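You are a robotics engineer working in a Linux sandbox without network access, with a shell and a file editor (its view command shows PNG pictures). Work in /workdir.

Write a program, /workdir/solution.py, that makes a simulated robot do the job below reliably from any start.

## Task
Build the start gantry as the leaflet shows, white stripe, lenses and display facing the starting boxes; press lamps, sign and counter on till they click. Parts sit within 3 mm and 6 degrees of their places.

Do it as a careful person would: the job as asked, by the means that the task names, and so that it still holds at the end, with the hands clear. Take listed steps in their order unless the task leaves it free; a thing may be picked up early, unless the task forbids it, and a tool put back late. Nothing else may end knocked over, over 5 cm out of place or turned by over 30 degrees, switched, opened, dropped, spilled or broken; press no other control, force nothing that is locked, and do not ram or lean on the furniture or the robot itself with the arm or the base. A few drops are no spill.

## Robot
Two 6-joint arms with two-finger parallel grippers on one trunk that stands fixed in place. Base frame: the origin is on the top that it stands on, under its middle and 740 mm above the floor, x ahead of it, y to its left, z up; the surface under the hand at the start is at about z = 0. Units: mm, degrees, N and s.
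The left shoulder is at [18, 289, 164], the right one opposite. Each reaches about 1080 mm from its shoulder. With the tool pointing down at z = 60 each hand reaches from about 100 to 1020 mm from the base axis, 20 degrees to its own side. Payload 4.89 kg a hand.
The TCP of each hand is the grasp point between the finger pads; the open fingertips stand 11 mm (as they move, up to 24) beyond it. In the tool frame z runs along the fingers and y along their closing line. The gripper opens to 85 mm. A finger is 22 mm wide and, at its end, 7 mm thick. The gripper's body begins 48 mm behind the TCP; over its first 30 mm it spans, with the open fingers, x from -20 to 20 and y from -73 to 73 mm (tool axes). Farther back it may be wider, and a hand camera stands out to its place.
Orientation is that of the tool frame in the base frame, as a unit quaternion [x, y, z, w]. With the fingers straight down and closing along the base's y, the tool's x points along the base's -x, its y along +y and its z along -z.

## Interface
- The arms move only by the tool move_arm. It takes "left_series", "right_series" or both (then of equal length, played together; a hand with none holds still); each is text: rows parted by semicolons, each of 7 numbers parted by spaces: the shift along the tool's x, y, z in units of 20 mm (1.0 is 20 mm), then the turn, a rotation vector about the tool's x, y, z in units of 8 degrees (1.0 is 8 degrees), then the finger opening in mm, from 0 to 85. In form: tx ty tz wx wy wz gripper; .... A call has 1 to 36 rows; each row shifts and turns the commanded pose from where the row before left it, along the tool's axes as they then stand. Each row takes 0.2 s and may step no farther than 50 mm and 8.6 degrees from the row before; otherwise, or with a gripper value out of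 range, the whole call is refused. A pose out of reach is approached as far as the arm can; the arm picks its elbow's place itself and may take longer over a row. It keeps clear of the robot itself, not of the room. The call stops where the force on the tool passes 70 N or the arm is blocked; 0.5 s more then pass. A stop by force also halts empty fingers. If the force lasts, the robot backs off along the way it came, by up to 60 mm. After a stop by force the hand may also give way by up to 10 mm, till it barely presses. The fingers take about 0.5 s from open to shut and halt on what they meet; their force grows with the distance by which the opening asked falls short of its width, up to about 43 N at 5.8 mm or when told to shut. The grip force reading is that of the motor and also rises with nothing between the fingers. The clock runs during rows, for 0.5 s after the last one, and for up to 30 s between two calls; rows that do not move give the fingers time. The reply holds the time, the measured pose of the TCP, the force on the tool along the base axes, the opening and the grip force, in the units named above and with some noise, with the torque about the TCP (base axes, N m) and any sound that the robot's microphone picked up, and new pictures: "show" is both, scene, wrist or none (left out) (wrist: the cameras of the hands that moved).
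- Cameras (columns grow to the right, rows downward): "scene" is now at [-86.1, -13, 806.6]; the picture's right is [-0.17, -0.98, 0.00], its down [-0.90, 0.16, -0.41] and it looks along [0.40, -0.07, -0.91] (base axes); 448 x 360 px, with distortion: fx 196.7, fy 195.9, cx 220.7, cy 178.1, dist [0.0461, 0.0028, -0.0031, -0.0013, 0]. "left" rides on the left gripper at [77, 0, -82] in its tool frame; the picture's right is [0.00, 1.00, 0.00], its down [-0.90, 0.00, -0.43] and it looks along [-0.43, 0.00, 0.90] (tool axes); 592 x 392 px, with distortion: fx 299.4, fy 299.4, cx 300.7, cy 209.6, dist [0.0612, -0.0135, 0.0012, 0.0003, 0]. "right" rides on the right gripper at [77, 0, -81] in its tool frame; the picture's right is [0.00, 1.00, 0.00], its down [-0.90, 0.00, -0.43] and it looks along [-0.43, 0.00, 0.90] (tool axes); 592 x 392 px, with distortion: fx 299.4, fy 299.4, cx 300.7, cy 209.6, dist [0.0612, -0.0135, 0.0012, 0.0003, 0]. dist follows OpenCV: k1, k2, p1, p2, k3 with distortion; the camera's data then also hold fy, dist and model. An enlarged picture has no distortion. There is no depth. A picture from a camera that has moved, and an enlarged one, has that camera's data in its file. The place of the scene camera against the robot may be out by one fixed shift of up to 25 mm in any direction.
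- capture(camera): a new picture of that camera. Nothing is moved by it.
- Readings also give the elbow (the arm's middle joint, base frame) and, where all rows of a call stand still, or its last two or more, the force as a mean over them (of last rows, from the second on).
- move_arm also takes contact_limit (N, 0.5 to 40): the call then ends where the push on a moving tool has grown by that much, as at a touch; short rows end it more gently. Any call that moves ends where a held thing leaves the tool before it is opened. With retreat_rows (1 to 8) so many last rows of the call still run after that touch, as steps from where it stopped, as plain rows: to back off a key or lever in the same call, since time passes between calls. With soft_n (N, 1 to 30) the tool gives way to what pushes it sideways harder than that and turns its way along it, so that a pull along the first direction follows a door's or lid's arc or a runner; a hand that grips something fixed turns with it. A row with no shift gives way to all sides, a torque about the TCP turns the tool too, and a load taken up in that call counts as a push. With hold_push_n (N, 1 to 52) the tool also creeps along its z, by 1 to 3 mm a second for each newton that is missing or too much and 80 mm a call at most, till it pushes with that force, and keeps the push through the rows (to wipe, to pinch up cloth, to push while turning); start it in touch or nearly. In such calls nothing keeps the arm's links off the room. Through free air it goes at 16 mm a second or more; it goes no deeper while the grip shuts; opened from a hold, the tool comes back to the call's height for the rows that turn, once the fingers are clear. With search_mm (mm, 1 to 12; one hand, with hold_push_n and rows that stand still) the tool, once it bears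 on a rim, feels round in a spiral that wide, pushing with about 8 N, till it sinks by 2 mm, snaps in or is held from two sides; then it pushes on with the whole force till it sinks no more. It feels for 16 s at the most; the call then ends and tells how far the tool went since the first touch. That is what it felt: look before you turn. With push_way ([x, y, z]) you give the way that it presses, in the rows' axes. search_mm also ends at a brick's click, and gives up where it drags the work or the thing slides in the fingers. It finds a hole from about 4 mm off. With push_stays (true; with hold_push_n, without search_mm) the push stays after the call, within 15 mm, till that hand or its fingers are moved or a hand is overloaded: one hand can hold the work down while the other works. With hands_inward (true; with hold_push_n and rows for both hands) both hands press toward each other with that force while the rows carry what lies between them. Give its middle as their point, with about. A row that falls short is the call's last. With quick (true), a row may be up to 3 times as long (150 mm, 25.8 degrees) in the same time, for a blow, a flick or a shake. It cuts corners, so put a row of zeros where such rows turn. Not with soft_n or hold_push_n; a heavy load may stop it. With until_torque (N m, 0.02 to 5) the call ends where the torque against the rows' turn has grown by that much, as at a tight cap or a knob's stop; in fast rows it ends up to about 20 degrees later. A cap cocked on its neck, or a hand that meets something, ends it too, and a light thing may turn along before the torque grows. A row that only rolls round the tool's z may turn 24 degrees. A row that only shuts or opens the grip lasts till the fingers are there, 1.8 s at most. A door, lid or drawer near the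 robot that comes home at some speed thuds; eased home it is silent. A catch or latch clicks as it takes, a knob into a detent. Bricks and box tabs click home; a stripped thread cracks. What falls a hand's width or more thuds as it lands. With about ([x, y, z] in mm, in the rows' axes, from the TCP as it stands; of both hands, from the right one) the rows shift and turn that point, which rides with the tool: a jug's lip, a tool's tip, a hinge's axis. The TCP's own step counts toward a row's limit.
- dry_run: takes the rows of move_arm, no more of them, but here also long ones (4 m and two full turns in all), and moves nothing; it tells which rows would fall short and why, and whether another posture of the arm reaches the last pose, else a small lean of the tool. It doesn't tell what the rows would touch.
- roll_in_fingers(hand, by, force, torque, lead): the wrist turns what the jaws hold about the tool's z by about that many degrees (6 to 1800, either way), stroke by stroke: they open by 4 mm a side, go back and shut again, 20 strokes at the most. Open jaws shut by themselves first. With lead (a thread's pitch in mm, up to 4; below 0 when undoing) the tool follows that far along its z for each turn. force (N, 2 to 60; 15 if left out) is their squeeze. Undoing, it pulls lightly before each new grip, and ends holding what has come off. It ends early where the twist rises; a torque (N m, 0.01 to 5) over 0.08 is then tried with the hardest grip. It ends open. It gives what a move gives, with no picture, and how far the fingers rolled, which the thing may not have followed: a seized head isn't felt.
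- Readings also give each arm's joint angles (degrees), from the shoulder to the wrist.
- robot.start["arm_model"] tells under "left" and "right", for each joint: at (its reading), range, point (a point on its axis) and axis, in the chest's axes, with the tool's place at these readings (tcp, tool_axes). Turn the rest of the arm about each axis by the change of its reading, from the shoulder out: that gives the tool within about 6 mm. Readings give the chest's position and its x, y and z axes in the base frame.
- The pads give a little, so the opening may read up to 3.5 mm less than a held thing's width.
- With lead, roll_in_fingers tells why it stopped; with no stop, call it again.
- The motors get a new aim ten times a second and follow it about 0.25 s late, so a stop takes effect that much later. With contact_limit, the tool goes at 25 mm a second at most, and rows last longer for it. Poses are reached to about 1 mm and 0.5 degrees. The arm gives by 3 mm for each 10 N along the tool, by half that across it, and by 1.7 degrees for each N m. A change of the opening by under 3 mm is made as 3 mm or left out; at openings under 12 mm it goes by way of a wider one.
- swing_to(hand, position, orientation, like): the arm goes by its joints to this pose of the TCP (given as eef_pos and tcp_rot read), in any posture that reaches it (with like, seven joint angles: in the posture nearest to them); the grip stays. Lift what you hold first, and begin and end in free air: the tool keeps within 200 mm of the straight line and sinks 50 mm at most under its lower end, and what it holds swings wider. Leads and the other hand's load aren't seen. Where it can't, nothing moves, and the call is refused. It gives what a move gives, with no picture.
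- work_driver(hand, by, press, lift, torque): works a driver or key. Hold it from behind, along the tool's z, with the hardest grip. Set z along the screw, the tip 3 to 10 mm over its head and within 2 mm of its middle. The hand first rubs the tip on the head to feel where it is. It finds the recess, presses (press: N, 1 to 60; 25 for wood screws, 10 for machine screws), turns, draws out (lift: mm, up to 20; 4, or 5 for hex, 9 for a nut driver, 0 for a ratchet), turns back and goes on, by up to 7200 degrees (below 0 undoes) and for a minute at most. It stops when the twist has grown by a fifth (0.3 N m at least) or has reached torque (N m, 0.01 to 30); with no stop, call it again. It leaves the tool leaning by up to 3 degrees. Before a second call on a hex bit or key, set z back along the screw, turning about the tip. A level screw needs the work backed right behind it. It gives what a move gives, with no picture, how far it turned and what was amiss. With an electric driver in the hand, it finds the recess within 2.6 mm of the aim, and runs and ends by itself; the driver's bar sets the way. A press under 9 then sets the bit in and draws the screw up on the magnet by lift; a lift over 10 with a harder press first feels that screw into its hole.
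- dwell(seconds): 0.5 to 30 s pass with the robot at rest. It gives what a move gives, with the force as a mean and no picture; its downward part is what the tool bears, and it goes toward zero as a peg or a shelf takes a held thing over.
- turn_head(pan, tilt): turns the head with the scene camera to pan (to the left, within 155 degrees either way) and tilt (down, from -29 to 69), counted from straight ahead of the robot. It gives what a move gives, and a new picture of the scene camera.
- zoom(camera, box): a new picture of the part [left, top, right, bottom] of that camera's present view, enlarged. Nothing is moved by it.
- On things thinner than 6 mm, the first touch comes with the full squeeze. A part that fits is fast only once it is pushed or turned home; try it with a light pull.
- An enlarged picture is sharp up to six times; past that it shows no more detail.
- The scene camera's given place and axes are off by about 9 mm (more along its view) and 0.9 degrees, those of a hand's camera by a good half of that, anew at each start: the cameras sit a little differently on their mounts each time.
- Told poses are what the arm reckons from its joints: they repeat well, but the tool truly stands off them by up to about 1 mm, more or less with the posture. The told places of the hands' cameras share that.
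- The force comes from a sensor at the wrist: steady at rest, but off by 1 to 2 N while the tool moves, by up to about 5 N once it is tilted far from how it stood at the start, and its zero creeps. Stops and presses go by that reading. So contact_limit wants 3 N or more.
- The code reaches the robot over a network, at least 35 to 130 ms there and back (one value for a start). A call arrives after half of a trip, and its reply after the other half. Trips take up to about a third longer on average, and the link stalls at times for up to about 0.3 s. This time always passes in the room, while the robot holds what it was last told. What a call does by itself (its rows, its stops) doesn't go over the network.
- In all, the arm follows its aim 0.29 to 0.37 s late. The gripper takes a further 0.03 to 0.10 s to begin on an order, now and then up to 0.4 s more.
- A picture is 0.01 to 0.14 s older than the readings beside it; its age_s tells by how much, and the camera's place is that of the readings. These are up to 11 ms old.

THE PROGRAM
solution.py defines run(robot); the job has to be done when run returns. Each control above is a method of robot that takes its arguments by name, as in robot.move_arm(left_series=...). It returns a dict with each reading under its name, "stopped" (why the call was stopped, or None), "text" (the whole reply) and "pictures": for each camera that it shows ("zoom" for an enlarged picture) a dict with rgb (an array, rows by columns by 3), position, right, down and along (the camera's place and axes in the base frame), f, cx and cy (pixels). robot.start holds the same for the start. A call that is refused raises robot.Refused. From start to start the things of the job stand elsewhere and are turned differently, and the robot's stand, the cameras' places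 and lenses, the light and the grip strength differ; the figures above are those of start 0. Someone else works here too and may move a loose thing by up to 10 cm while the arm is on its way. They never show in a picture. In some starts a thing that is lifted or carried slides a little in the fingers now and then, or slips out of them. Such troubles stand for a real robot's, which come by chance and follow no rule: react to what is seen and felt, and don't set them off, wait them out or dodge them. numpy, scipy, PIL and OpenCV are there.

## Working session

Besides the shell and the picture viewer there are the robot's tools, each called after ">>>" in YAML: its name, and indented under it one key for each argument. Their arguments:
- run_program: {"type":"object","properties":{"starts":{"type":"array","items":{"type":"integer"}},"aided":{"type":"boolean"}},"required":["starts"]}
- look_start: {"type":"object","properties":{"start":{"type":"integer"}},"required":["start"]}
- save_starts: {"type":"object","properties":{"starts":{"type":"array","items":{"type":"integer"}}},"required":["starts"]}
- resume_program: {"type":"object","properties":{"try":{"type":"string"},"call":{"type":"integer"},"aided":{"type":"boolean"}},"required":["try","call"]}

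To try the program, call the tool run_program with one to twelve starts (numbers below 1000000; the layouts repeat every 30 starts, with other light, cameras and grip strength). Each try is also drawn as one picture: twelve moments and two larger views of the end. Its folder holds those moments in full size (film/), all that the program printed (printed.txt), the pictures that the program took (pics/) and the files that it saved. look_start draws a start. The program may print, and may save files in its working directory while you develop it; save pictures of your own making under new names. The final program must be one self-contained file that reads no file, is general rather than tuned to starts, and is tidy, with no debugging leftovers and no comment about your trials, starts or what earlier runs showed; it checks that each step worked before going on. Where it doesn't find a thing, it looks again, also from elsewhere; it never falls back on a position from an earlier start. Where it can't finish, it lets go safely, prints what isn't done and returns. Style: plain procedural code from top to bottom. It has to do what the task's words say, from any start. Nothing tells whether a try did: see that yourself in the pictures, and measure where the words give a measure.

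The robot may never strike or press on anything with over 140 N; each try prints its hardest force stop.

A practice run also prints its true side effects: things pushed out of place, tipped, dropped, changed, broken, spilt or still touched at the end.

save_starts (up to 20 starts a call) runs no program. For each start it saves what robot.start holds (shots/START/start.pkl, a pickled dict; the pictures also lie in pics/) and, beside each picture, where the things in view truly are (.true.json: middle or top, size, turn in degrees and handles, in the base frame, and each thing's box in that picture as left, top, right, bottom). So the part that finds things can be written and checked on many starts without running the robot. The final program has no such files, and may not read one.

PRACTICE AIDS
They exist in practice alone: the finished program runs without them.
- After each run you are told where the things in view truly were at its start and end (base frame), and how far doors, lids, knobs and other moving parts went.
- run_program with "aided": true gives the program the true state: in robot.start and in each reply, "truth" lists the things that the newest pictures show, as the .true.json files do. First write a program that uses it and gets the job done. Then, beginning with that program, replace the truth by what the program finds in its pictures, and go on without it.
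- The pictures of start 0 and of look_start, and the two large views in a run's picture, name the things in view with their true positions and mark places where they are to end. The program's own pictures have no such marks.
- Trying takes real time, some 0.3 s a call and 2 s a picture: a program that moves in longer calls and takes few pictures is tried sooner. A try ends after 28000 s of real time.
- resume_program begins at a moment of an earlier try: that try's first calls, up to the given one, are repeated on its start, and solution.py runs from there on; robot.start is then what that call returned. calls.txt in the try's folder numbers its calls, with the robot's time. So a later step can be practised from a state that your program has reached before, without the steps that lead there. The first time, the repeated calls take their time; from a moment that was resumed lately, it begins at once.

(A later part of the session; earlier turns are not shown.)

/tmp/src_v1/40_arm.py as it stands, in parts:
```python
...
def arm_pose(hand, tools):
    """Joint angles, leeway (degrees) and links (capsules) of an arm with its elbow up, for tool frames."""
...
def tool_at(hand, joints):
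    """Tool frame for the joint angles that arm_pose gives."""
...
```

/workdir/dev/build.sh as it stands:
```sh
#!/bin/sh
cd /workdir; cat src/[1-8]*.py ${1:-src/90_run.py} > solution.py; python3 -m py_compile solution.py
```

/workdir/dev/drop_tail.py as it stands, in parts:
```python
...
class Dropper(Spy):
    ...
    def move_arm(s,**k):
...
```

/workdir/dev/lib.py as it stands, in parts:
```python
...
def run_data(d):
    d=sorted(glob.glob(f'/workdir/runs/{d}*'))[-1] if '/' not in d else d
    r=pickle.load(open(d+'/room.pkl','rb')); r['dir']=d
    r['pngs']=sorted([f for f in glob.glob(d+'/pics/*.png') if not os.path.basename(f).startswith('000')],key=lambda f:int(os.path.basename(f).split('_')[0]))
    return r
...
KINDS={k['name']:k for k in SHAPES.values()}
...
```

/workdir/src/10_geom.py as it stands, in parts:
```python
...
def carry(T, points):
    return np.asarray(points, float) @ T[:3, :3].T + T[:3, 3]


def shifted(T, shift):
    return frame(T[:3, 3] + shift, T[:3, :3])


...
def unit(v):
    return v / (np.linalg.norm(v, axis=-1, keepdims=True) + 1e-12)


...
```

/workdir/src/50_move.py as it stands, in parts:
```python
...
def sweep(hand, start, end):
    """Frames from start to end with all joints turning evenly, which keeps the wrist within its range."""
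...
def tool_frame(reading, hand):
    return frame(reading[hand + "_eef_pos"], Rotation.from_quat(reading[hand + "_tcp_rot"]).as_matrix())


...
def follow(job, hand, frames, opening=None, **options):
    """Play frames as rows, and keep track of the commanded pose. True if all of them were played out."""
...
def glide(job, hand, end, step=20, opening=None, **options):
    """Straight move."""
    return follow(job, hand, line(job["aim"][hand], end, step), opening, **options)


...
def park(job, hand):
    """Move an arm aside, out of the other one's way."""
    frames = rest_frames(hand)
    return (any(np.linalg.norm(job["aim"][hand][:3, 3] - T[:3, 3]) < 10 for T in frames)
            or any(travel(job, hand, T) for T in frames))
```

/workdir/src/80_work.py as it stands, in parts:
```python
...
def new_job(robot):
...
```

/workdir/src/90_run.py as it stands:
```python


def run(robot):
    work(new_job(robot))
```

```bash
cd /workdir && grep -n -B4 -A5 "NO FLOOR" runs/030_start6[59]/log.txt | cut -c18-170; grep -n "lap counter" runs/030_start68/log.txt | cut -c1-170; grep -n -A22 "LOST lap counter \[ 322" runs/030_start64/log.txt | cut -c1-170
```

```text
log.txt-54-  in hand sign #120 0.99 [2.7 2.9] 54.1
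log.txt-55-  set down [ 0.  -0.5 -0.9] [449.  29.  12.] tilt 23
log.txt-56-take sign r #126 [427.  40.   8.] 0.87 3.8 1.4 tilt 41 
log.txt-57-  set down [ 2.5 -0.8 15.9] [430.  40.   2.] tilt 60
log.txt:58:NO FLOOR
log.txt-59-ASIDE sign
log.txt-60-  set down [-0.2  0.5 -0.3] [ 340. -500.    2.] tilt 61
log.txt-61-take tower r #135 [ 438. -506.   69.] 0.8 0.5 0.4 tilt 0 seat
log.txt-62-  support #139 0.93 [-0.3 -0.2 -0. ] 0.1
log.txt-63-   lower [0.2 0.2 0.2] 6.3 

log.txt-38-take green lamp r #96 [ 277. -230.   13.] 0.97 0.4 1.8 tilt 44 
log.txt-39-  set down [0.2 0.4 0.5] [402. -81.   2.] tilt 45
log.txt-40-take sign r #103 [ 260. -694.    7.] 0.99 0.6 0.3 tilt 41 
log.txt-41-  set down [ 6.  -3.3 17.4] [ 490. -650.    2.] tilt 60
log.txt:42:NO FLOOR
log.txt-43-ASIDE sign
log.txt-44-  set down [ 0.4  0.7 -1.1] [ 490. -500.    2.] tilt 60
log.txt-45-take lap counter r #112 [ 251. -612.   11.] 0.87 0.4 0.3 tilt 1 
log.txt-46-  set down [-0.5  0.8 -0.3] [ 490. -634.   11.] tilt 1
log.txt-47-take lap counter r #119 [ 490. -650.   11.] 0.99 0.4 0.8 tilt 45 
10:spot lap counter [ 417. -449.   11.] 0.79 [(349, 0.97), (73, 0.79), (-54, 0.38)]
46:take lap counter r #125 [ 419. -449.   10.] 0.99 0.7 0.6 tilt 45 
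47:  in hand lap counter #127 1.0 [3.6 0.4] 53.9
85:RIVAL lap counter #196 [(-23, 0.41), (122, 0.99), (119, 0.98)] [  3.4 179.8]
86:take lap counter r #198 [ 430. -411.   18.] 0.97 1.2 1.2 tilt 0 seat
90:  seated #203 lap counter 0.99 0.8 0.2
102:  seated #215 lap counter 0.98 0.7 0.4
57:LOST lap counter [ 322. -523.   66.] stopped in row 19 (right hand): the held thing left the tool
58-  TRUTH #123 456s purple lap counter [290.0, -477.0, 25.0] -82.0 90 off 99
59-  try #124 lap counter [ 290. -475.   11.] 0.73 [(297, 0.99), (183, 0.77), (83, 0.81)]
60-spot lap counter [ 290. -475.   11.] 0.73 [(297, 0.99), (183, 0.77), (83, 0.81)]
61-  fallen #128 3 [(770, 0.94, 1)] [ 290.7 -476.4   23.7] [-0.56  0.83 -0.  ]
62-take lap counter r #129 [ 291. -477.   24.] 0.98 0.4 0.4 tilt 19 
63-  set down [ 0.  -0.1 -0.5] [ 490. -274.   11.] tilt 14
64-take lap counter r #136 [ 489. -290.   11.] 0.98 0.4 0.7 tilt 45 
65-  set down [ 0.2 -0.2  0.1] [ 490. -320.    2.] tilt 45
66-take tower r #143 [442.  10.  70.] 0.82 0.8 0.2 tilt 0 seat
67-  support #147 0.97 [ 0.1  0.3 -0.1] -0.0
68-   lower [-0.2 -0.2 -0.2] 5.0 
69-  seated #149 tower 0.84 0.3 0.2
70-NO PLAN sign [ 147. -502.    6.]
71-take tower r #154 [ 479. -573.   69.] 0.82 0.4 0.2 tilt 0 seat
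72-  support #158 0.98 [-0.1 -0.2  0. ] -0.0
73-   lower [ 0.1 -0.  -0.6] 5.1 
74-  seated #160 tower 0.78 0.2 0.2
75-PINCH sign 56 tilt 45 [0.3 0.  0.5]
76-LAY DOWN sign
77-  TRUTH #163 661s chequered sign [370.0, -526.0, 25.0] -93.0 0 off 99
78-  try #164 sign [ 371. -525.   24.] 0.81 [(224, 0.97), (222, 0.97), (-18, 0.45)]
79-spot sign [ 371. -525.   24.] 0.81 [(224, 0.97), (222, 0.97), (-18, 0.45)]
```

```bash
cd /workdir && ls runs/030_start69 && head -3 runs/030_start69/calls.txt | cut -c1-200; python3 - <<'E'
__name__='x'; exec(open('/workdir/dev/lib.py').read())
r=run_data('030_start69')
for k in range(103,110):
    m=r['meta'][k-1]; print(k,m['t'],m['tool'][:3,3].round(1),m['aim']['right'][:3,3].round(1),m['tool'][:3,2].round(2))
r=run_data('030_start65')
for k in range(126,133):
    m=r['meta'][k-1]; print(k,m['t'],m['tool'][:3,3].round(1),m['aim']['right'][:3,3].round(1),m['tool'][:3,2].round(2))
E
```

```text
calls.txt
film
film.png
log.txt
pics
printed.txt
room.pkl
solution.py
1 0.9 s move_arm
2 2.1 s move_arm
3 7.3 s move_arm
103 370.9 [ 245.2 -726.6   60.3] [ 246.4 -725.5   60.1] [ 0.27  0.59 -0.76]
104 377.5 [ 257.4 -698.9   66.1] [ 258.7 -698.3   66. ] [ 0.27  0.6  -0.75]
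105 384.5 [ 489.7 -631.1   71.9] [ 489.9 -630.8   71.7] [ 0.   -0.86 -0.51]
106 386.5 [ 489.6 -631.2   46.8] [ 489.8 -630.9   46.7] [ 0.   -0.86 -0.51]
107 395.0 [ 489.6 -480.7   71.9] [ 489.8 -480.6   71.8] [ 0.   -0.86 -0.51]
108 397.0 [ 489.8 -480.6   46.8] [ 489.8 -480.7   46.8] [ 0.   -0.86 -0.51]
109 402.8 [ 490.1 -441.5   47.8] [ 490.2 -441.1   48.2] [-0.   -0.87 -0.5 ]
126 474.9 [401.   56.8  60.3] [401.3  56.   60.7] [ 0.57 -0.33 -0.75]
127 481.9 [423.6  43.   65.8] [423.9  42.7  66.5] [ 0.55 -0.33 -0.77]
128 489.0 [430.6  20.3  70.4] [430.   21.3  70.5] [ 0.01  0.86 -0.51]
129 490.9 [430.9  20.7  46.4] [430.2  21.3  46.2] [ 0.    0.87 -0.5 ]
130 506.4 [ 331.1 -517.1   71.5] [ 330.5 -516.5   71.5] [ 0.44  0.75 -0.5 ]
131 508.3 [ 331.3 -517.3   47.2] [ 330.4 -516.7   47.2] [ 0.43  0.75 -0.5 ]
132 514.1 [ 311.1 -551.2   48.9] [ 310.5 -550.6   49.3] [ 0.44  0.76 -0.49]
```

```bash
cd /workdir && cat src/50_move.py src/40_arm.py
```

```text
# ---------------------------------------------------------------- free space and moves

CELL, UNSEEN = 6.0, 150.0
LEFT_BOUND = 555.0  # the table stands in a corner, with a wall close to the left shoulder
GRID = np.arange(-200, 1000, CELL), np.arange(-1100, 1100, CELL)


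def placed(solids, T):
    """Solids moved to T, as far as a check for room needs them."""
    out = []
    for s in solids:
        normals = s["normals"] @ T[:3, :3].T
        out.append({"corners": carry(T, s["corners"]), "normals": normals, "offsets": s["offsets"] + normals @ T[:3, 3]})
    return out


def standing(job, without=None):
    """The parts whose place on the table or in the gantry is known."""
    return [part for part in job["parts"] if part["pose"] is not None and not part["hand"] and part is not without]


def loose(job):
    return [part for part in standing(job) if not part["seated"]]


def obstacles(job, without=None):
    """Convex solids round the mast and all that is known of the kit."""
    solids = MAST + ([] if job["plate"] is None else placed(PLATE["solids"], job["plate"]))
    return solids + [s for part in standing(job, without) for s in placed(part["kind"]["bulk"], part["pose"])]


def cells(points):
    """Indices into the grid over the table."""
    return tuple(np.clip(np.round((points[..., k] - steps[0]) / CELL).astype(int), 0, len(steps) - 1)
                 for k, steps in enumerate(GRID))


def gaps(points, s):
    return (points @ s["normals"].T - s["offsets"]).max(-1)


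def room_left(job, hand, tools, opening, solids, load=None):
    """Least room (mm) that the arm has to spare over these tool frames; below 0 it would come too near."""
    tools = np.array(tools).reshape(-1, 4, 4)
    _, leeway, links = arm_pose(hand, tools)
    if leeway.min() < 0:
        return leeway.min()
    skin = hand_skin(round(opening))
    pad = np.clip(2 - 0.07 * (skin[:, 2] + 10), 2, 8)
    if load is not None:
        skin, pad = np.vstack([skin, load]), np.r_[pad, np.zeros(len(load))]
    points = skin @ tools[:, :3, :3].transpose(0, 2, 1) + tools[:, None, :3, 3]
    centres, radii = link_balls(links[5:])
    room = min((points[..., 2] - job["near"][cells(points)] - pad).min() + 1.1,
               (centres[..., 2] - radii - job["round"][cells(centres)]).min())
    if room >= 0:
        room = min([room] + [capsule_gap(points, *link).min() - margin
                             for link, margin in zip(links[:4] + links[5:6], (28, 22, 28, 34, 22))])
    if room < 0:
        return room
    centres, radii = link_balls(links[2:])
    points, pad = np.concatenate([points, centres], 1), np.r_[pad, radii + 8]
    room = min(room, LEFT_BOUND - (points[..., 1] + pad).max())
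    other = OTHER[hand]
    for a, b, radius in arm_pose(other, job["aim"][other][None])[2] + [hand_capsule(job["aim"][other])]:
        if capsule_gap(np.concatenate([centres, tools[:, None, :3, 3]], 1), a, b, radius).min() < 200:
            room = min(room, (capsule_gap(points, a, b, radius) - pad).min() - 28)
    points, pad = points.reshape(-1, 3), np.tile(pad, len(tools))
    low, high = (points - pad[:, None]).min(0) - 30, (points + pad[:, None]).max(0) + 30
    for s in solids:
        least, most = s["corners"].min(0), s["corners"].max(0)
        if room >= 0 and (least < high).all() and (most > low).all():
            near = np.flatnonzero(points[:, 2] - pad < most[2] + 30)
            room = min(room, (gaps(points[near], s) - pad[near]).min(initial=30))
    return min(room, 30)


def hand_capsule(tool):
    return carry(tool, [15, 0, -120]), carry(tool, [0, 0, -45]), 85


def line(start, end, step):
    """Frames from start (left out) to end, at most step mm and 7 degrees apart."""
    spin = rotation_vector(start[:3, :3].T @ end[:3, :3])
    count = int(max(np.linalg.norm(end[:3, 3] - start[:3, 3]) / step, np.linalg.norm(spin) / 7)) + 1
    return [frame(start[:3, 3] + k / count * (end[:3, 3] - start[:3, 3]),
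                  start[:3, :3] @ nudge([0, 0, 0, *spin * k / count])[:3, :3]) for k in range(1, count + 1)]


def sweep(hand, start, end):
    """Frames from start to end with all joints turning evenly, which keeps the wrist within its range."""
    a, b = arm_pose(hand, np.array([start, end]))[0]
    count = int(np.abs(b - a).max() / 7) + 1
    while True:
        frames = [start] + [tool_at(hand, a + (b - a) * k / count) for k in range(1, count)] + [end]
        if count > 150 or all(len(line(p, q, 42)) == 1 for p, q in itertools.pairwise(frames)):
            return frames[1:]
        count += 1 + count // 8


def route(job, hand, start, end, opening, solids, load=None, least=0):
    """Frames of a clear way up from start, across at the least height or over it, and down to end; or None.

    Where straight up or down will not do, the way slants out from the arm's foot, or toward the table's middle.
    On the way across there is room for the load to slide out of the fingers a little.
    """
    def vias(T):
        return [T, shifted(T, [*120 * unit(T[:2, 3] - [60, -420 * SIDE[hand]]), 0]), shifted(T, [max(400 - T[0, 3], -120), 0, 0])]

    lowest = max(least, min(start[2, 3], end[2, 3]))
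    slid = None if load is None else np.vstack([load, load + [0, 0, 18]])
    for first, last in sorted(itertools.product(range(3), repeat=2), key=max):
        for height in [lowest] + [h for h in (100, 140, 190, 240, 300, 370) if h > lowest]:
            a, b = (shifted(T, [0, 0, max(0, height - T[2, 3])]) for T in (vias(start)[first], vias(end)[last]))
            spare = min(8, room_left(job, hand, [a, b], opening, solids, slid) - 1)
            if spare < 0:
                continue
            across = sweep(hand, a, b)
            if room_left(job, hand, across, opening, solids, slid) < spare:
                continue
            up, down = line(start, a, 30), line(b, end, 30)
            if room_left(job, hand, up[1:] + [a, b] + down, opening, solids, load) >= 0:
                return up + [a] + across + [b] + down
    return None


def tool_frame(reading, hand):
    return frame(reading[hand + "_eef_pos"], Rotation.from_quat(reading[hand + "_tcp_rot"]).as_matrix())


def rows_text(start, frames, opening):
    rows = []
    for a, b in itertools.pairwise([start] + list(frames)):
        step = inverse(a) @ b
        rows.append(" ".join(f"{v:.4f}" for v in [*step[:3, 3] / 20, *rotation_vector(step[:3, :3]) / 8, opening]))
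    return "; ".join(rows)


def follow(job, hand, frames, opening=None, **options):
    """Play frames as rows, and keep track of the commanded pose. True if all of them were played out."""
    if opening is not None:
        job["opening"][hand] = opening
    for first in range(0, len(frames), 36):
        piece = frames[first:first + 36]
        rows = rows_text(job["aim"][hand], piece, job["opening"][hand])
        reading = job["reading"] = job["robot"].move_arm(**{hand + "_series": rows}, **options)
        job["heard"] += reading["text"]
        tool = tool_frame(reading, hand)
        miss = inverse(piece[-1]) @ tool
        off, askew = np.linalg.norm(miss[:3, 3]), rotation_vector(miss[:3, :3])
        if reading["stopped"] or "out of reach" in reading["text"] and (off > 1.5 or np.linalg.norm(askew) > 1):
            job["aim"][hand] = tool
            if "contact_limit" not in options and "hold_push_n" not in options: DBG("STOP", hand, round(off, 1), tool[:3, 3].round(), reading["stopped"], [t[:150] for t in reading["text"].split("\n") if "out of reach" in t])
            return False
        if np.linalg.norm(reading[hand + "_ft_force"]) > 1.5 * off > 1.5:
            job["aim"][hand] = piece[-1]
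        else:
            if off > 2.5: DBG("RESYNC", round(off, 1), reading[hand + "_ft_force"])
            job["aim"][hand] = tool if off > 1.5 else piece[-1] @ nudge(0.3 * np.r_[miss[:3, 3], askew])
    return True


def glide(job, hand, end, step=20, opening=None, **options):
    """Straight move."""
    return follow(job, hand, line(job["aim"][hand], end, step), opening, **options)


def set_fingers(job, hand, opening):
    follow(job, hand, [job["aim"][hand]], opening)
    return job["reading"][hand + "_grip_width"]


def held_by(job, hand):
    return next((part for part in job["parts"] if part["hand"] == hand), None)


def fingers_met(job, hand):
    return job["reading"][hand + "_grip_width"] < 1


def back_off(job, hand, opening, solids, load):
    """Move a hand that is hemmed in a little way to where it has more room, upward if that will do."""
    start = job["aim"][hand]
    now = room_left(job, hand, [start], opening, solids, load)
    if now >= 2:
        return False
    ends = [shifted(start, [0, 0, 25]) @ frame([0, 0, -20])]
    ends += [shifted(start, 35 * unit(np.array([x, y, z]))) for z in (1, 0, -1) for x in (0, -1, 1) for y in (0, -1, 1)]
    rooms = [min(6, room_left(job, hand, [T], opening, solids, load),
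                 room_left(job, hand, line(start, T, 10), opening, solids, load) - now + 8) for T in ends]
    if max(rooms) <= now:
        return False
    DBG("BACK OFF", hand, start[:3, 3].round(), round(now, 1), (ends[np.argmax(rooms)] - start)[:3, 3].round(), round(max(rooms), 1))
    glide(job, hand, ends[np.argmax(rooms)], 8, contact_limit=12)
    return True


def way_to(job, hand, end, *needs):
    """Frames of a route from where the hand is: straight, or else by way of its rest. None if there is none."""
    hub = rest_frames(hand)[1]
    frames = route(job, hand, job["aim"][hand], end, *needs)
    if frames is None:
        first = route(job, hand, job["aim"][hand], hub, *needs)
        second = first and route(job, hand, hub, end, *needs)
        frames = second and first + second
        if frames: DBG("HUB", hand, job["aim"][hand][:3, 3].round(), end[:3, 3].round())
    return frames


def travel(job, hand, end, opening=None):
    """Go to a tool frame by a clear way, with what the hand holds. True if it got there."""
    part, solids = held_by(job, hand), obstacles(job)
    load = None if part is None else carry(part["in_hand"], part["kind"]["skin"])
    width = part["width"] if part else job["opening"][hand] if opening is None else opening
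    if room_left(job, hand, [end], width, solids, load) < 0:
        return False
    for least in (0, 200, 280):
        frames = way_to(job, hand, end, width, solids, load, least)
        if frames is None and back_off(job, hand, width, solids, load):
            frames = way_to(job, hand, end, width, solids, load, least)
        if frames is None or part and fingers_met(job, hand):
            return False
        if follow(job, hand, frames + [end], None if part else width):
            return True
    return False


def downward(place, yaw=0.0, tilt=0.0):
    """Tool frame with the fingers down, its camera looking toward yaw, leaning that way by tilt."""
    return frame(place, turn("z", yaw) @ turn("y", -tilt) @ DOWN)


def facing(target, distance, yaw, slope):
    """Tool frame whose camera looks at target toward yaw, slope degrees off the vertical."""
    tool = downward([0, 0, 0], yaw, slope - 25.5)
    return shifted(tool, np.array(target) - carry(tool @ LENS, [0, 0, distance]))


def rest_frames(hand):
    if hand == "left":
        return [downward([390, 380, 500]), downward([440, 340, 400])]
    return [downward([330, -720, 360], -50), downward([420, -520, 380], -20)]


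def park(job, hand):
    """Move an arm aside, out of the other one's way."""
    frames = rest_frames(hand)
    return (any(np.linalg.norm(job["aim"][hand][:3, 3] - T[:3, 3]) < 10 for T in frames)
            or any(travel(job, hand, T) for T in frames))


# ---------------------------------------------------------------- the robot's own shape

DOWN = np.diag([-1.0, 1.0, -1.0])
SIDE = {"right": 1, "left": -1}
OTHER = {"right": "left", "left": "right"}
LENS = frame([77, 0, -82], np.array([[0, 1, 0], [-0.902, 0, -0.431], [-0.431, 0, 0.902]]).T)
MAST = [solid(disc(102)[::2], 0, 45, "pale"), solid(oblong(180, 54, -21), 45, 103, "dark"),
        solid(oblong(36, 36), 103, 850, "dark", top=oblong(60, 60, -140))]
MAST_SHAPE = shape(MAST[:2])


def fingertip(opening):
    """How far the fingertips stand beyond the TCP at this opening."""
    return np.sqrt(57.2 ** 2 - (opening / 2 - 5.3) ** 2) - 32.7


@functools.cache
def fingers(opening):
    """Shape of the two fingers with their links, in the tool frame."""
    tip, half, solids = fingertip(opening), opening / 2, []
    wide = max(half + 31, 67)
    for s in (-1, 1):
        solids += [solid(oblong(22, 7, 0, s * (half + 3.5)), tip - 38, tip, "dark"),
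                   solid(oblong(17, 6, 0, s * (half + 10)), tip - 38, tip - 6, "dark"),
                   solid(oblong(38, wide - 8, 0, s * (wide + 8) / 2), tip - 96, tip - 38, "dark",
                         top=oblong(32, 30, 0, s * (half + 15)))]
    return shape(solids)


@functools.cache
def hand_skin(opening):
    """Points spread over the whole hand and its camera, in the tool frame."""
    body = [solid(oblong(40, 84), -105, -48, "dark"), solid(disc(78)[::2], -200, -104, "dark"),
            solid(oblong(26, 36, -41), -122, -83, "dark"), solid(oblong(66, 28, 68), -122, -86, "dark")]
    return skin_points(body + fingers(opening)["solids"], 16)


def arm_pose(hand, tools):
    """Joint angles, leeway (degrees) and links (capsules) of an arm with its elbow up, for tool frames."""
    s, z, up = SIDE[hand], tools[:, :3, 2], np.array([0, 0, 1.0])
    foot = np.array([60, -420 * s, 0.0]) + 0 * z
    wrist = tools[:, :3, 3] - 242 * z
    out = wrist - foot
    radius = np.sqrt(np.maximum(out[:, 0] ** 2 + out[:, 1] ** 2 - 134 ** 2, 1))
    heading = np.arctan2(out[:, 1], out[:, 0]) - np.arctan2(s * 134, radius)
    ahead = np.c_[np.cos(heading), np.sin(heading), 0 * heading]
    left = np.c_[-np.sin(heading), np.cos(heading), 0 * heading]
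    link = unit(np.cross(z, left))
    x, h = radius - 100 * (link * ahead).sum(1), wrist[:, 2] - 100 * link[:, 2] - 164
    bend = np.arccos(np.clip((x * x + h * h - 425 ** 2 - 392 ** 2) / (2 * 425 * 392), -1, 1))
    lean = np.arctan2(x, h) - np.arctan2(392 * np.sin(bend), 425 + 392 * np.cos(bend))
    roll = np.arctan2((tools[:, :3, 1] * link).sum(1), (tools[:, :3, 1] * np.cross(link, z)).sum(1))
    joints = np.degrees(np.c_[heading, lean, bend, lean + bend + np.arctan2(link[:, 2], (link * ahead).sum(1)),
                              np.arccos(np.clip((z * left).sum(1), -1, 1)), roll])
    leeway = np.minimum(joints - [-150, -75, 14, -55, 18, -171], [150, 105, 157.5, 260, 162, 171] - joints).min(1)
    leeway = np.minimum(leeway, (radius - 90) / 3)
    side, shoulder = s * left, foot + 164 * up
    elbow = shoulder + 425 * (np.sin(lean)[:, None] * ahead + np.cos(lean)[:, None] * up)
    second = wrist - 100 * link
    first = second - 127 * side
    links = [(foot + 10 * up, foot + 40 * up, 76), (foot + 64 * up, foot + 180 * up, 60),
             (shoulder + 38 * side, shoulder + 150 * side, 60), (shoulder + 138 * side, elbow + 138 * side, 52),
             (elbow + 27 * side, elbow + 147 * side, 57), (elbow + 7 * side, first, 40),
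             (first - 20 * side, second - 7 * side, 42), (second - 10 * link, wrist + 10 * link, 42),
             (wrist - 20 * z, wrist + 70 * z, 42)]
    return joints, leeway, links


def tool_at(hand, joints):
    """Tool frame for the joint angles that arm_pose gives."""
    heading, lean, bend, pitch, swing, roll = joints
    s, plane = SIDE[hand], turn("z", heading)
    link = plane @ turn("y", lean + bend - pitch)
    wrist = plane @ (turn("y", lean) @ [0, 0, 425] + turn("y", lean + bend) @ [0, 0, 392] + [0, s * 134, 164])
    axes = link @ turn("x", 90 - swing) @ DOWN @ turn("z", roll)
    return frame(wrist + [60, -420 * s, 0] + 100 * link[:, 0] + 242 * axes[:, 2], axes)


def capsule_gap(points, a, b, radius):
    """Distances of points (poses, points, 3) from a capsule, which may differ from pose to pose."""
    a, b = np.reshape(a, (-1, 1, 3)), np.reshape(b, (-1, 1, 3))
    share = np.clip(((points - a) * (b - a)).sum(2) / ((b - a) ** 2).sum(2), 0, 1)
    return np.linalg.norm(points - a - share[..., None] * (b - a), axis=2) - radius


def link_balls(links):
    """Centres and radii of balls that fill these links."""
    centres, radii = [], []
    for a, b, radius in links:
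        count = int(np.linalg.norm(a[0] - b[0]) / 35) + 2
        centres.append(a[:, None] + np.linspace(0, 1, count)[:, None] * (b - a)[:, None])
        radii += [radius] * count
    return np.concatenate(centres, 1), np.array(radii)
```

```bash
cd /workdir && awk '$2>383 && $2<392' runs/030_start69/calls.txt; cp solution.py /tmp/sol_dev.py; cat > solution.py <<'E'
import numpy as np
from scipy.spatial.transform import Rotation
def run(robot):
    r=robot.dwell(seconds=0.5)
    R=Rotation.from_quat(r["right_tcp_rot"]).as_matrix()
    print(r["right_eef_pos"],r["right_ft_force"],r["right_joint angles"])
    d=R.T@[0,0,-4.0]/20
    for k in range(2):
        r=robot.move_arm(right_series="; ".join([f"{d[0]:.4f} {d[1]:.4f} {d[2]:.4f} 0 0 0 0"]*3),contact_limit=6)
        print(r["right_eef_pos"],r["right_ft_force"],r["right_joint angles"],r["stopped"],[t for t in r["text"].split("\n") if not t.startswith(("left","right_","chest","head","time"))])
E
```

```text
231 384.5 s move_arm
232 384.6 s zoom
233 386.5 s move_arm
234 386.6 s zoom
235 387.9 s move_arm
236 390.4 s move_arm
237 391.9 s move_arm
```

>>> resume_program:
  try: "030_start69"
  call: 234
  aided: true

```text
start 69: the program ran to its end; ended at 391 s after 3 calls; force stops 0; side effects: gantry sign is still touched; picture: runs/031_start69/film.png
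truly, at the start (base frame, mm): striped barrier middle [484.0, -413.0, 17.0], turned -34.0 degrees; tyre stack middle [472.0, -320.0, 17.0], turned 156.0 degrees; lattice tower middle [381.0, -181.0, 70.0], turned -60.0 degrees; striped barrier middle [613.0, -651.0, 15.0], turned 91.0 degrees; lattice tower middle [406.0, -614.0, 70.0], turned -65.0 degrees; blue gantry beam middle [177.0, -369.0, 15.0], turned -83.0 degrees; red start lamp middle [478.0, -129.0, 13.0], turned 85.0 degrees; yellow start lamp middle [146.0, -144.0, 11.0], turned -11.0 degrees; green start lamp middle [251.0, -291.0, 13.0], turned -145.0 degrees; chequered sign middle [260.0, -694.0, 8.0], turned -24.0 degrees; purple lap counter middle [251.0, -612.0, 11.0], turned 167.0 degrees; teal body shell middle [359.0, 90.0, 24.0], turned -93.0 degrees; gold thumb nut middle [375.0, 172.0, 8.0], turned -90.0 degrees; red top deck middle [445.0, 200.0, 14.0], turned -90.0 degrees; gantry leaflet middle [664.0, -375.0, 133.0], turned -90.0 degrees; deck rest middle [445.0, 200.0, 8.0], turned -90.0 degrees
truly, at the end (base frame, mm): striped barrier middle [365.0, -277.0, 29.0], turned -90.0 degrees; tyre stack middle [329.0, -247.0, 29.0], turned -119.0 degrees; lattice tower middle [381.0, -181.0, 70.0], turned -60.0 degrees; lattice tower middle [406.0, -614.0, 70.0], turned -65.0 degrees; blue gantry beam middle [177.0, -369.0, 15.0], turned -83.0 degrees; red start lamp middle [490.0, -110.0, 16.0], turned -179.0 degrees; yellow start lamp middle [280.0, -80.0, 16.0], turned -90.0 degrees; green start lamp middle [400.0, -80.0, 16.0], turned -120.0 degrees; chequered sign middle [496.0, -653.0, 43.0], turned 0.0 degrees; purple lap counter middle [251.0, -612.0, 11.0], turned 167.0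 degrees; start plate middle [365.0, -375.0, 19.0], turned -90.0 degrees; gantry leaflet middle [664.0, -375.0, 133.0], turned -90.0 degrees; kit chassis middle [355.0, 325.0, 70.0], turned -90.0 degrees
[489.3, -631.0, 47.1] [-0.1, 2.7, -1.3] [-18.5, 36.1, 0.0, 133.7, 198.4, 144.7, -123.7]
[489.5, -631.5, 35.5] [-0.3, 2.5, -1.3] [-18.6, 38.2, 0.0, 133.5, 200.3, 144.7, -123.7] None ["right joints allow a turn about the tool's z of: [290.0, -50.0]"]
[495.6, -633.9, 43.8] [-0.9, 3.0, -1.8] [-18.6, 37.3, 0.0, 132.7, 199.4, 144.8, -123.7] stopped in row 3 (right hand): the arm was blocked (forearm on something outside); the commanded pose is now the measured one ["right joints allow a turn about the tool's z of: [300.0, -50.0]", 'the right forearm leant on something, up to 74 N', 'hardest press of base, trunk or arm so far: 73 N', 'stops so far: 1', 'stopped in row 3 (right hand): the arm was blocked (forearm on something outside); the commanded pose is now the measured one']
```

```bash
cd /workdir && cp /tmp/sol_dev.py solution.py; python3 - <<'E'
__name__='x'; exec(open('/workdir/dev/lib.py').read())
for run,k in (('030_start69',106),('030_start65',129)):
    r=run_data(run)
    m=r['meta'][k-1]; T=shifted(m['tool'],[0,0,-12])
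    j,l,links=arm_pose('right',T[None]); print(j, m['plate'][:3,3].round())
    for a,b,rad in links[5:]: print(a[0].round(),b[0].round(),rad)
    print([(n,carry(T,KINDS[n]['middle']).round().tolist()) for n,T,h,ih,s in m['parts'] if T is not None])
E
ls runs/031_start69/film
```

```text
[[ -18.55   38.3   133.43  200.35  144.72 -123.59]] [ 366. -375.   14.]
[ 312. -497.  498.] [ 365. -515.  110.] 40
[ 359. -534.  110.] [ 404. -401.  110.] 42
[ 397. -392.  105.] [ 497. -425.  162.] 42
[ 489. -405.  168.] [ 489. -483.  122.] 42
[('barrier', [366.0, -277.0, 29.0]), ('barrier', [365.0, -473.0, 29.0]), ('tyre stack', [330.0, -247.0, 29.0]), ('tyre stack', [329.0, -503.0, 29.0]), ('tower', [381.0, -182.0, 70.0]), ('tower', [406.0, -614.0, 70.0]), ('beam', [176.0, -369.0, 14.0]), ('red lamp', [491.0, -110.0, 15.0]), ('yellow lamp', [281.0, -80.0, 15.0]), ('green lamp', [402.0, -81.0, 15.0]), ('sign', [490.0, -651.0, 45.0]), ('lap counter', [251.0, -612.0, 11.0])]
[[ 14.07  37.35 133.06 193.71  32.84 117.22]] [ 316. -226.   14.]
[ 308. -351.  502.] [ 372. -335.  115.] 40
[ 377. -354.  115.] [ 343. -218.  115.] 42
[ 332. -214.  111.] [ 439. -187.  159.] 42
[ 430. -206.  165.] [ 430. -128.  120.] 42
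[('barrier', [316.0, -128.0, 29.0]), ('barrier', [316.0, -324.0, 29.0]), ('tyre stack', [280.0, -98.0, 29.0]), ('tyre stack', [280.0, -354.0, 29.0]), ('tower', [344.0, -98.0, 82.0]), ('tower', [438.0, -505.0, 69.0]), ('beam', [206.0, -200.0, 15.0]), ('red lamp', [195.0, 37.0, 15.0]), ('yellow lamp', [314.0, 8.0, 16.0]), ('green lamp', [281.0, 70.0, 15.0]), ('sign', [431.0, 40.0, 45.0]), ('lap counter', [430.0, -174.0, 18.0])]
00_0s.png
01_22s.png
02_51s.png
03_70s.png
04_89s.png
05_110s.png
06_139s.png
07_164s.png
08_201s.png
09_249s.png
10_335s.png
11_391s.png
```

View /workdir/runs/031_start69/film.png

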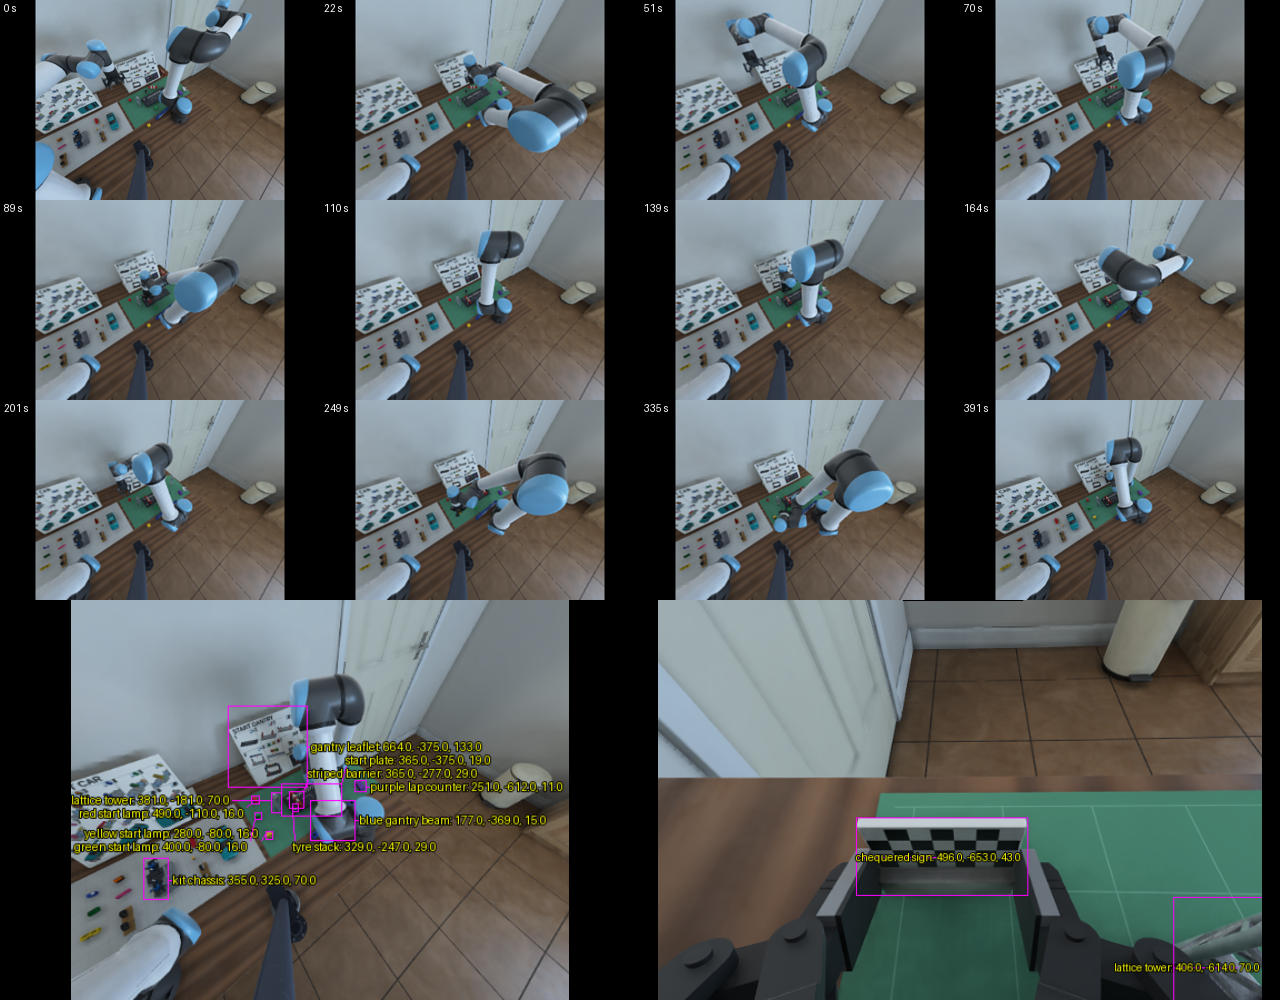

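```bash
cd /workdir && cat > dev/t_arm.py <<'E'

def run(robot):
    job=new_job(robot); job["near"][:]=0; job["round"][:]=0
    np.set_printoptions(suppress=True,precision=1)
    from scipy.optimize import fsolve
    park(job,"left")
    def config(r,z,heading,up,swing):
        f=lambda q:[425*np.sin(np.radians(q[0]))+392*np.sin(np.radians(q[0]+q[1]))-r,164+425*np.cos(np.radians(q[0]))+392*np.cos(np.radians(q[0]+q[1]))-z]
        lean,bend=fsolve(f,[45,120])
        return [heading,lean,bend,lean+bend+up,swing,-90]
    for up,swing in ((42,158),(65,150),(88,150)):
        T=tool_at("right",config(450,90,-21,up,swing))
        follow(job,"right",sweep("right",job["aim"]["right"],shifted(T,[0,0,230])),0)
        glide(job,"right",T,20)
        for k in range(45):
            ok=glide(job,"right",shifted(job["aim"]["right"],[0,0,-1.5]))
            r=job["reading"]
            if not ok or "leant" in r["text"] or abs(r["right_ft_force"][2])>8: break
            j,l,links=arm_pose("right",tool_frame(r,"right")[None])
        print(up,swing,k,links[5][1][0],links[6][1][0],r["right_ft_force"],[t for t in r["text"].split("\n") if "leant" in t or "stopped" in t])
        glide(job,"right",shifted(job["aim"]["right"],[0,0,250]),20)
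E
sh dev/build.sh dev/t_arm.py
```

```text
(no output)
```

>>> run_program:
  starts: [2]
  aided: true

```text
start 2: the program ran to its end; ended at 65 s after 49 calls; force stops 0; side effects: none; picture: runs/032_start2/film.png
truly, at the start (base frame, mm): striped barrier middle [509.0, 74.0, 17.0], turned 87.0 degrees; tyre stack middle [376.0, -3.0, 17.0], turned 80.0 degrees; lattice tower middle [505.0, -102.0, 70.0], turned -78.0 degrees; striped barrier middle [508.0, -238.0, 17.0], turned -32.0 degrees; tyre stack middle [253.0, -477.0, 17.0], turned -121.0 degrees; lattice tower middle [379.0, -475.0, 70.0], turned -119.0 degrees; blue gantry beam middle [202.0, -80.0, 16.0], turned 178.0 degrees; red start lamp middle [256.0, 2.0, 13.0], turned 121.0 degrees; yellow start lamp middle [142.0, -297.0, 11.0], turned -145.0 degrees; green start lamp middle [236.0, -219.0, 13.0], turned -62.0 degrees; chequered sign middle [233.0, -395.0, 8.0], turned -27.0 degrees; purple lap counter middle [182.0, -543.0, 11.0], turned -105.0 degrees; gantry leaflet middle [665.0, -268.0, 133.0], turned -90.0 degrees; teal body shell middle [359.0, 190.0, 24.0], turned -93.0 degrees; start plate middle [365.0, -275.0, 19.0], turned -90.0 degrees
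truly, at the end (base frame, mm): striped barrier middle [509.0, 74.0, 17.0], turned 87.0 degrees; tyre stack middle [376.0, -3.0, 17.0], turned 80.0 degrees; lattice tower middle [505.0, -102.0, 70.0], turned -78.0 degrees; striped barrier middle [508.0, -238.0, 17.0], turned -32.0 degrees; blue gantry beam middle [202.0, -80.0, 16.0], turned 178.0 degrees; red start lamp middle [256.0, 2.0, 13.0], turned 121.0 degrees; green start lamp middle [236.0, -219.0, 13.0], turned -62.0 degrees; purple lap counter middle [182.0, -543.0, 11.0], turned -105.0 degrees; kit chassis middle [355.0, 425.0, 70.0], turned -90.0 degrees
42 158 12 [ 483.  -575.2   70.4] [ 526.  -463.2   70.4] [-2.5, 2.5, 2.4] ['the right forearm leant on something, up to 17 N']
65 150 11 [ 483.3 -574.6   71.1] [ 526.2 -462.5   71.1] [-3.6, 3.3, 3.1] ['the right forearm leant on something, up to 9 N']
88 150 13 [ 482.5 -574.1   70.2] [ 525.3 -462.    70.2] [-3.6, 4.1, 3.4] ['the right forearm leant on something, up to 15 N']
```

```bash
cd /workdir && cat > dev/t_arm.py <<'E'

def run(robot):
    job=new_job(robot); job["near"][:]=0; job["round"][:]=0
    np.set_printoptions(suppress=True,precision=1)
    from scipy.optimize import fsolve
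    park(job,"left")
    def config(r,z,heading,up,swing):
        f=lambda q:[425*np.sin(np.radians(q[0]))+392*np.sin(np.radians(q[0]+q[1]))-r,164+425*np.cos(np.radians(q[0]))+392*np.cos(np.radians(q[0]+q[1]))-z]
        lean,bend=fsolve(f,[45,120])
        return [heading,lean,bend,lean+bend+up,swing,-90]
    def spots(T):
        links=arm_pose("right",T[None])[2]
        first,second,wrist=links[5][1][0],links[7][0][0]+0.1*(links[7][1][0]-links[7][0][0])/1.2,links[8][0][0]+20*T[:3,2]
        return {"first":first,"mid":(first+second)/2,"second":second,"wrist":wrist,"w50":wrist+50*T[:3,2],"link50":(second+wrist)/2,"back30":wrist-30*T[:3,2]}
    def probe(name,T,top):
        follow(job,"right",sweep("right",job["aim"]["right"],shifted(T,[0,0,150])),0)
        glide(job,"right",T,20)
        for k in range(45):
            p=spots(job["aim"]["right"])[name]
            ok=glide(job,"right",shifted(job["aim"]["right"],[0,0,-1.5]))
            r=job["reading"]
            if not ok or "leant" in r["text"] or abs(r["right_ft_force"][2])>8: break
        print(name,k,p,"r",round(p[2]-top-1),r["right_ft_force"],[t for t in r["text"].split("\n") if "leant" in t or "stopped" in t])
        glide(job,"right",shifted(job["aim"]["right"],[0,0,150]),20)
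    probe("first",tool_at("right",config(600,85,-17,88,158)),1)
    for name,up,swing in (("mid",30,158),("second",20,158),("second",88,158),("link50",0,160),("wrist",0,160),("w50",0,160),("back30",0,160)):
        q=fsolve(lambda q:spots(tool_at("right",config(*q,up,swing)))[name]-[379,-475,138+85],[330,220,-20])
        probe(name,tool_at("right",config(*q,up,swing)),138)
E
sh dev/build.sh dev/t_arm.py
```

```text
(no output)
```

>>> run_program:
  starts: [2]
  aided: true

```text
start 2: the program ran to its end; ended at 231 s after 227 calls; force stops 0; side effects: none; picture: runs/033_start2/film.png
truly, at the start (base frame, mm): striped barrier middle [509.0, 74.0, 17.0], turned 87.0 degrees; tyre stack middle [376.0, -3.0, 17.0], turned 80.0 degrees; lattice tower middle [505.0, -102.0, 70.0], turned -78.0 degrees; striped barrier middle [508.0, -238.0, 17.0], turned -32.0 degrees; tyre stack middle [253.0, -477.0, 17.0], turned -121.0 degrees; lattice tower middle [379.0, -475.0, 70.0], turned -119.0 degrees; blue gantry beam middle [202.0, -80.0, 16.0], turned 178.0 degrees; red start lamp middle [256.0, 2.0, 13.0], turned 121.0 degrees; yellow start lamp middle [142.0, -297.0, 11.0], turned -145.0 degrees; green start lamp middle [236.0, -219.0, 13.0], turned -62.0 degrees; chequered sign middle [233.0, -395.0, 8.0], turned -27.0 degrees; purple lap counter middle [182.0, -543.0, 11.0], turned -105.0 degrees; gantry leaflet middle [665.0, -268.0, 133.0], turned -90.0 degrees; teal body shell middle [359.0, 190.0, 24.0], turned -93.0 degrees; start plate middle [365.0, -275.0, 19.0], turned -90.0 degrees
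truly, at the end (base frame, mm): striped barrier middle [509.0, 74.0, 17.0], turned 87.0 degrees; tyre stack middle [376.0, -3.0, 17.0], turned 80.0 degrees; lattice tower middle [505.0, -102.0, 70.0], turned -78.0 degrees; striped barrier middle [508.0, -238.0, 17.0], turned -32.0 degrees; blue gantry beam middle [202.0, -80.0, 16.0], turned 178.0 degrees; red start lamp middle [256.0, 2.0, 13.0], turned 121.0 degrees; yellow start lamp middle [142.0, -297.0, 11.0], turned -145.0 degrees; green start lamp middle [236.0, -219.0, 13.0], turned -62.0 degrees; kit chassis middle [355.0, 425.0, 70.0], turned -90.0 degrees
first 2 [ 632.7 -591.7   98.2] r 96 [-4.0, 3.0, 2.5] ['the right wrist leant on something, up to 5 N']
mid 29 [ 377.8 -475.3  177.1] r 38 [-2.8, 2.9, 2.7] ['the right forearm leant on something, up to 9 N']
second 29 [ 378.7 -474.5  180.6] r 42 [-3.4, 1.6, 2.6] ['the right forearm leant on something, up to 17 N']
second 18 [ 379.3 -475.1  195.3] r 56 [-3.9, 3.4, 2.2] ['the right forearm leant on something, up to 22 N']
link50 33 [ 379.3 -474.4  173.3] r 34 [-2.7, 2.1, 2.2] ['the right forearm leant on something, up to 14 N']
wrist 28 [ 379.6 -474.8  180.7] r 42 [-2.2, 1.9, 1.9] ['the right wrist leant on something, up to 6 N']
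w50 28 [ 378.7 -474.9  182.8] r 44 [-3.4, 2.2, 8.1] []
back30 27 [ 379.  -475.   182.5] r 43 [-2.8, 1.8, 2.2] ['the right wrist leant on something, up to 20 N']
```

```bash
cd /workdir && python3 - <<'E'
s=open('dev/t_arm.py').read()
s=s[:s.index('    probe("first",tool_at')]
s=s.replace('return {"first":first,','side=unit(second-first); ahead=np.cross(side,[0,0,1])\n        return {**{f"s{d}":first-d*side for d in (0,25,40,52)},**{f"a{d}":first+d*ahead for d in (-50,-38,-25,25,38,50)},"first":first,')
s=s.replace("range(45)","range(40)").replace("[0,0,-1.5]","[0,0,-2]")
s+='''    for name in ("s0","s25","a25","a-25","s40","a38","a-38","s52","a50"):
        q=fsolve(lambda q:spots(tool_at("right",config(*q,60,150)))[name]-[379,-475,138+76],[330,220,-20])
        probe(name,tool_at("right",config(*q,60,150)),138)
    print(config(*q,60,150))
'''
s=s.replace('print(name,k,p,"r"','print(name,k,"r"').replace(',r["right_ft_force"],[t',',[t[9:]')
open('dev/t_arm.py','w').write(s)
E
sh dev/build.sh dev/t_arm.py
```

```text
(no output)
```

>>> run_program:
  starts: [2]
  aided: true

```text
start 2: the program ran to its end; ended at 176 s after 164 calls; force stops 0; side effects: none; picture: runs/034_start2/film.png
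truly, at the start (base frame, mm): striped barrier middle [509.0, 74.0, 17.0], turned 87.0 degrees; tyre stack middle [376.0, -3.0, 17.0], turned 80.0 degrees; lattice tower middle [505.0, -102.0, 70.0], turned -78.0 degrees; striped barrier middle [508.0, -238.0, 17.0], turned -32.0 degrees; tyre stack middle [253.0, -477.0, 17.0], turned -121.0 degrees; lattice tower middle [379.0, -475.0, 70.0], turned -119.0 degrees; blue gantry beam middle [202.0, -80.0, 16.0], turned 178.0 degrees; red start lamp middle [256.0, 2.0, 13.0], turned 121.0 degrees; yellow start lamp middle [142.0, -297.0, 11.0], turned -145.0 degrees; green start lamp middle [236.0, -219.0, 13.0], turned -62.0 degrees; chequered sign middle [233.0, -395.0, 8.0], turned -27.0 degrees; purple lap counter middle [182.0, -543.0, 11.0], turned -105.0 degrees; gantry leaflet middle [665.0, -268.0, 133.0], turned -90.0 degrees; teal body shell middle [359.0, 190.0, 24.0], turned -93.0 degrees; start plate middle [365.0, -275.0, 19.0], turned -90.0 degrees
truly, at the end (base frame, mm): striped barrier middle [509.0, 74.0, 17.0], turned 87.0 degrees; tyre stack middle [376.0, -3.0, 17.0], turned 80.0 degrees; lattice tower middle [505.0, -102.0, 70.0], turned -78.0 degrees; striped barrier middle [508.0, -238.0, 17.0], turned -32.0 degrees; blue gantry beam middle [202.0, -80.0, 16.0], turned 178.0 degrees; red start lamp middle [256.0, 2.0, 13.0], turned 121.0 degrees; green start lamp middle [236.0, -219.0, 13.0], turned -62.0 degrees; gantry leaflet middle [665.0, -268.0, 133.0], turned -90.0 degrees; start plate middle [365.0, -275.0, 19.0], turned -90.0 degrees; kit chassis middle [355.0, 425.0, 70.0], turned -90.0 degrees
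s0 4 r 68 [' forearm leant on something, up to 16 N']
s25 4 r 65 [' forearm leant on something, up to 4 N']
a25 6 r 64 [' forearm leant on something, up to 27 N']
a-25 7 r 61 [' forearm leant on something, up to 25 N']
s40 9 r 56 [' forearm leant on something, up to 9 N']
a38 9 r 57 [' forearm leant on something, up to 32 N']
a-38 10 r 55 [' forearm leant on something, up to 10 N']
s52 39 r -4 []
a50 39 r -3 []
[np.float64(-11.021497152958768), np.float64(15.830235314762419), np.float64(140.44860563298815), np.float64(216.27884094775055), 150, -90]
```

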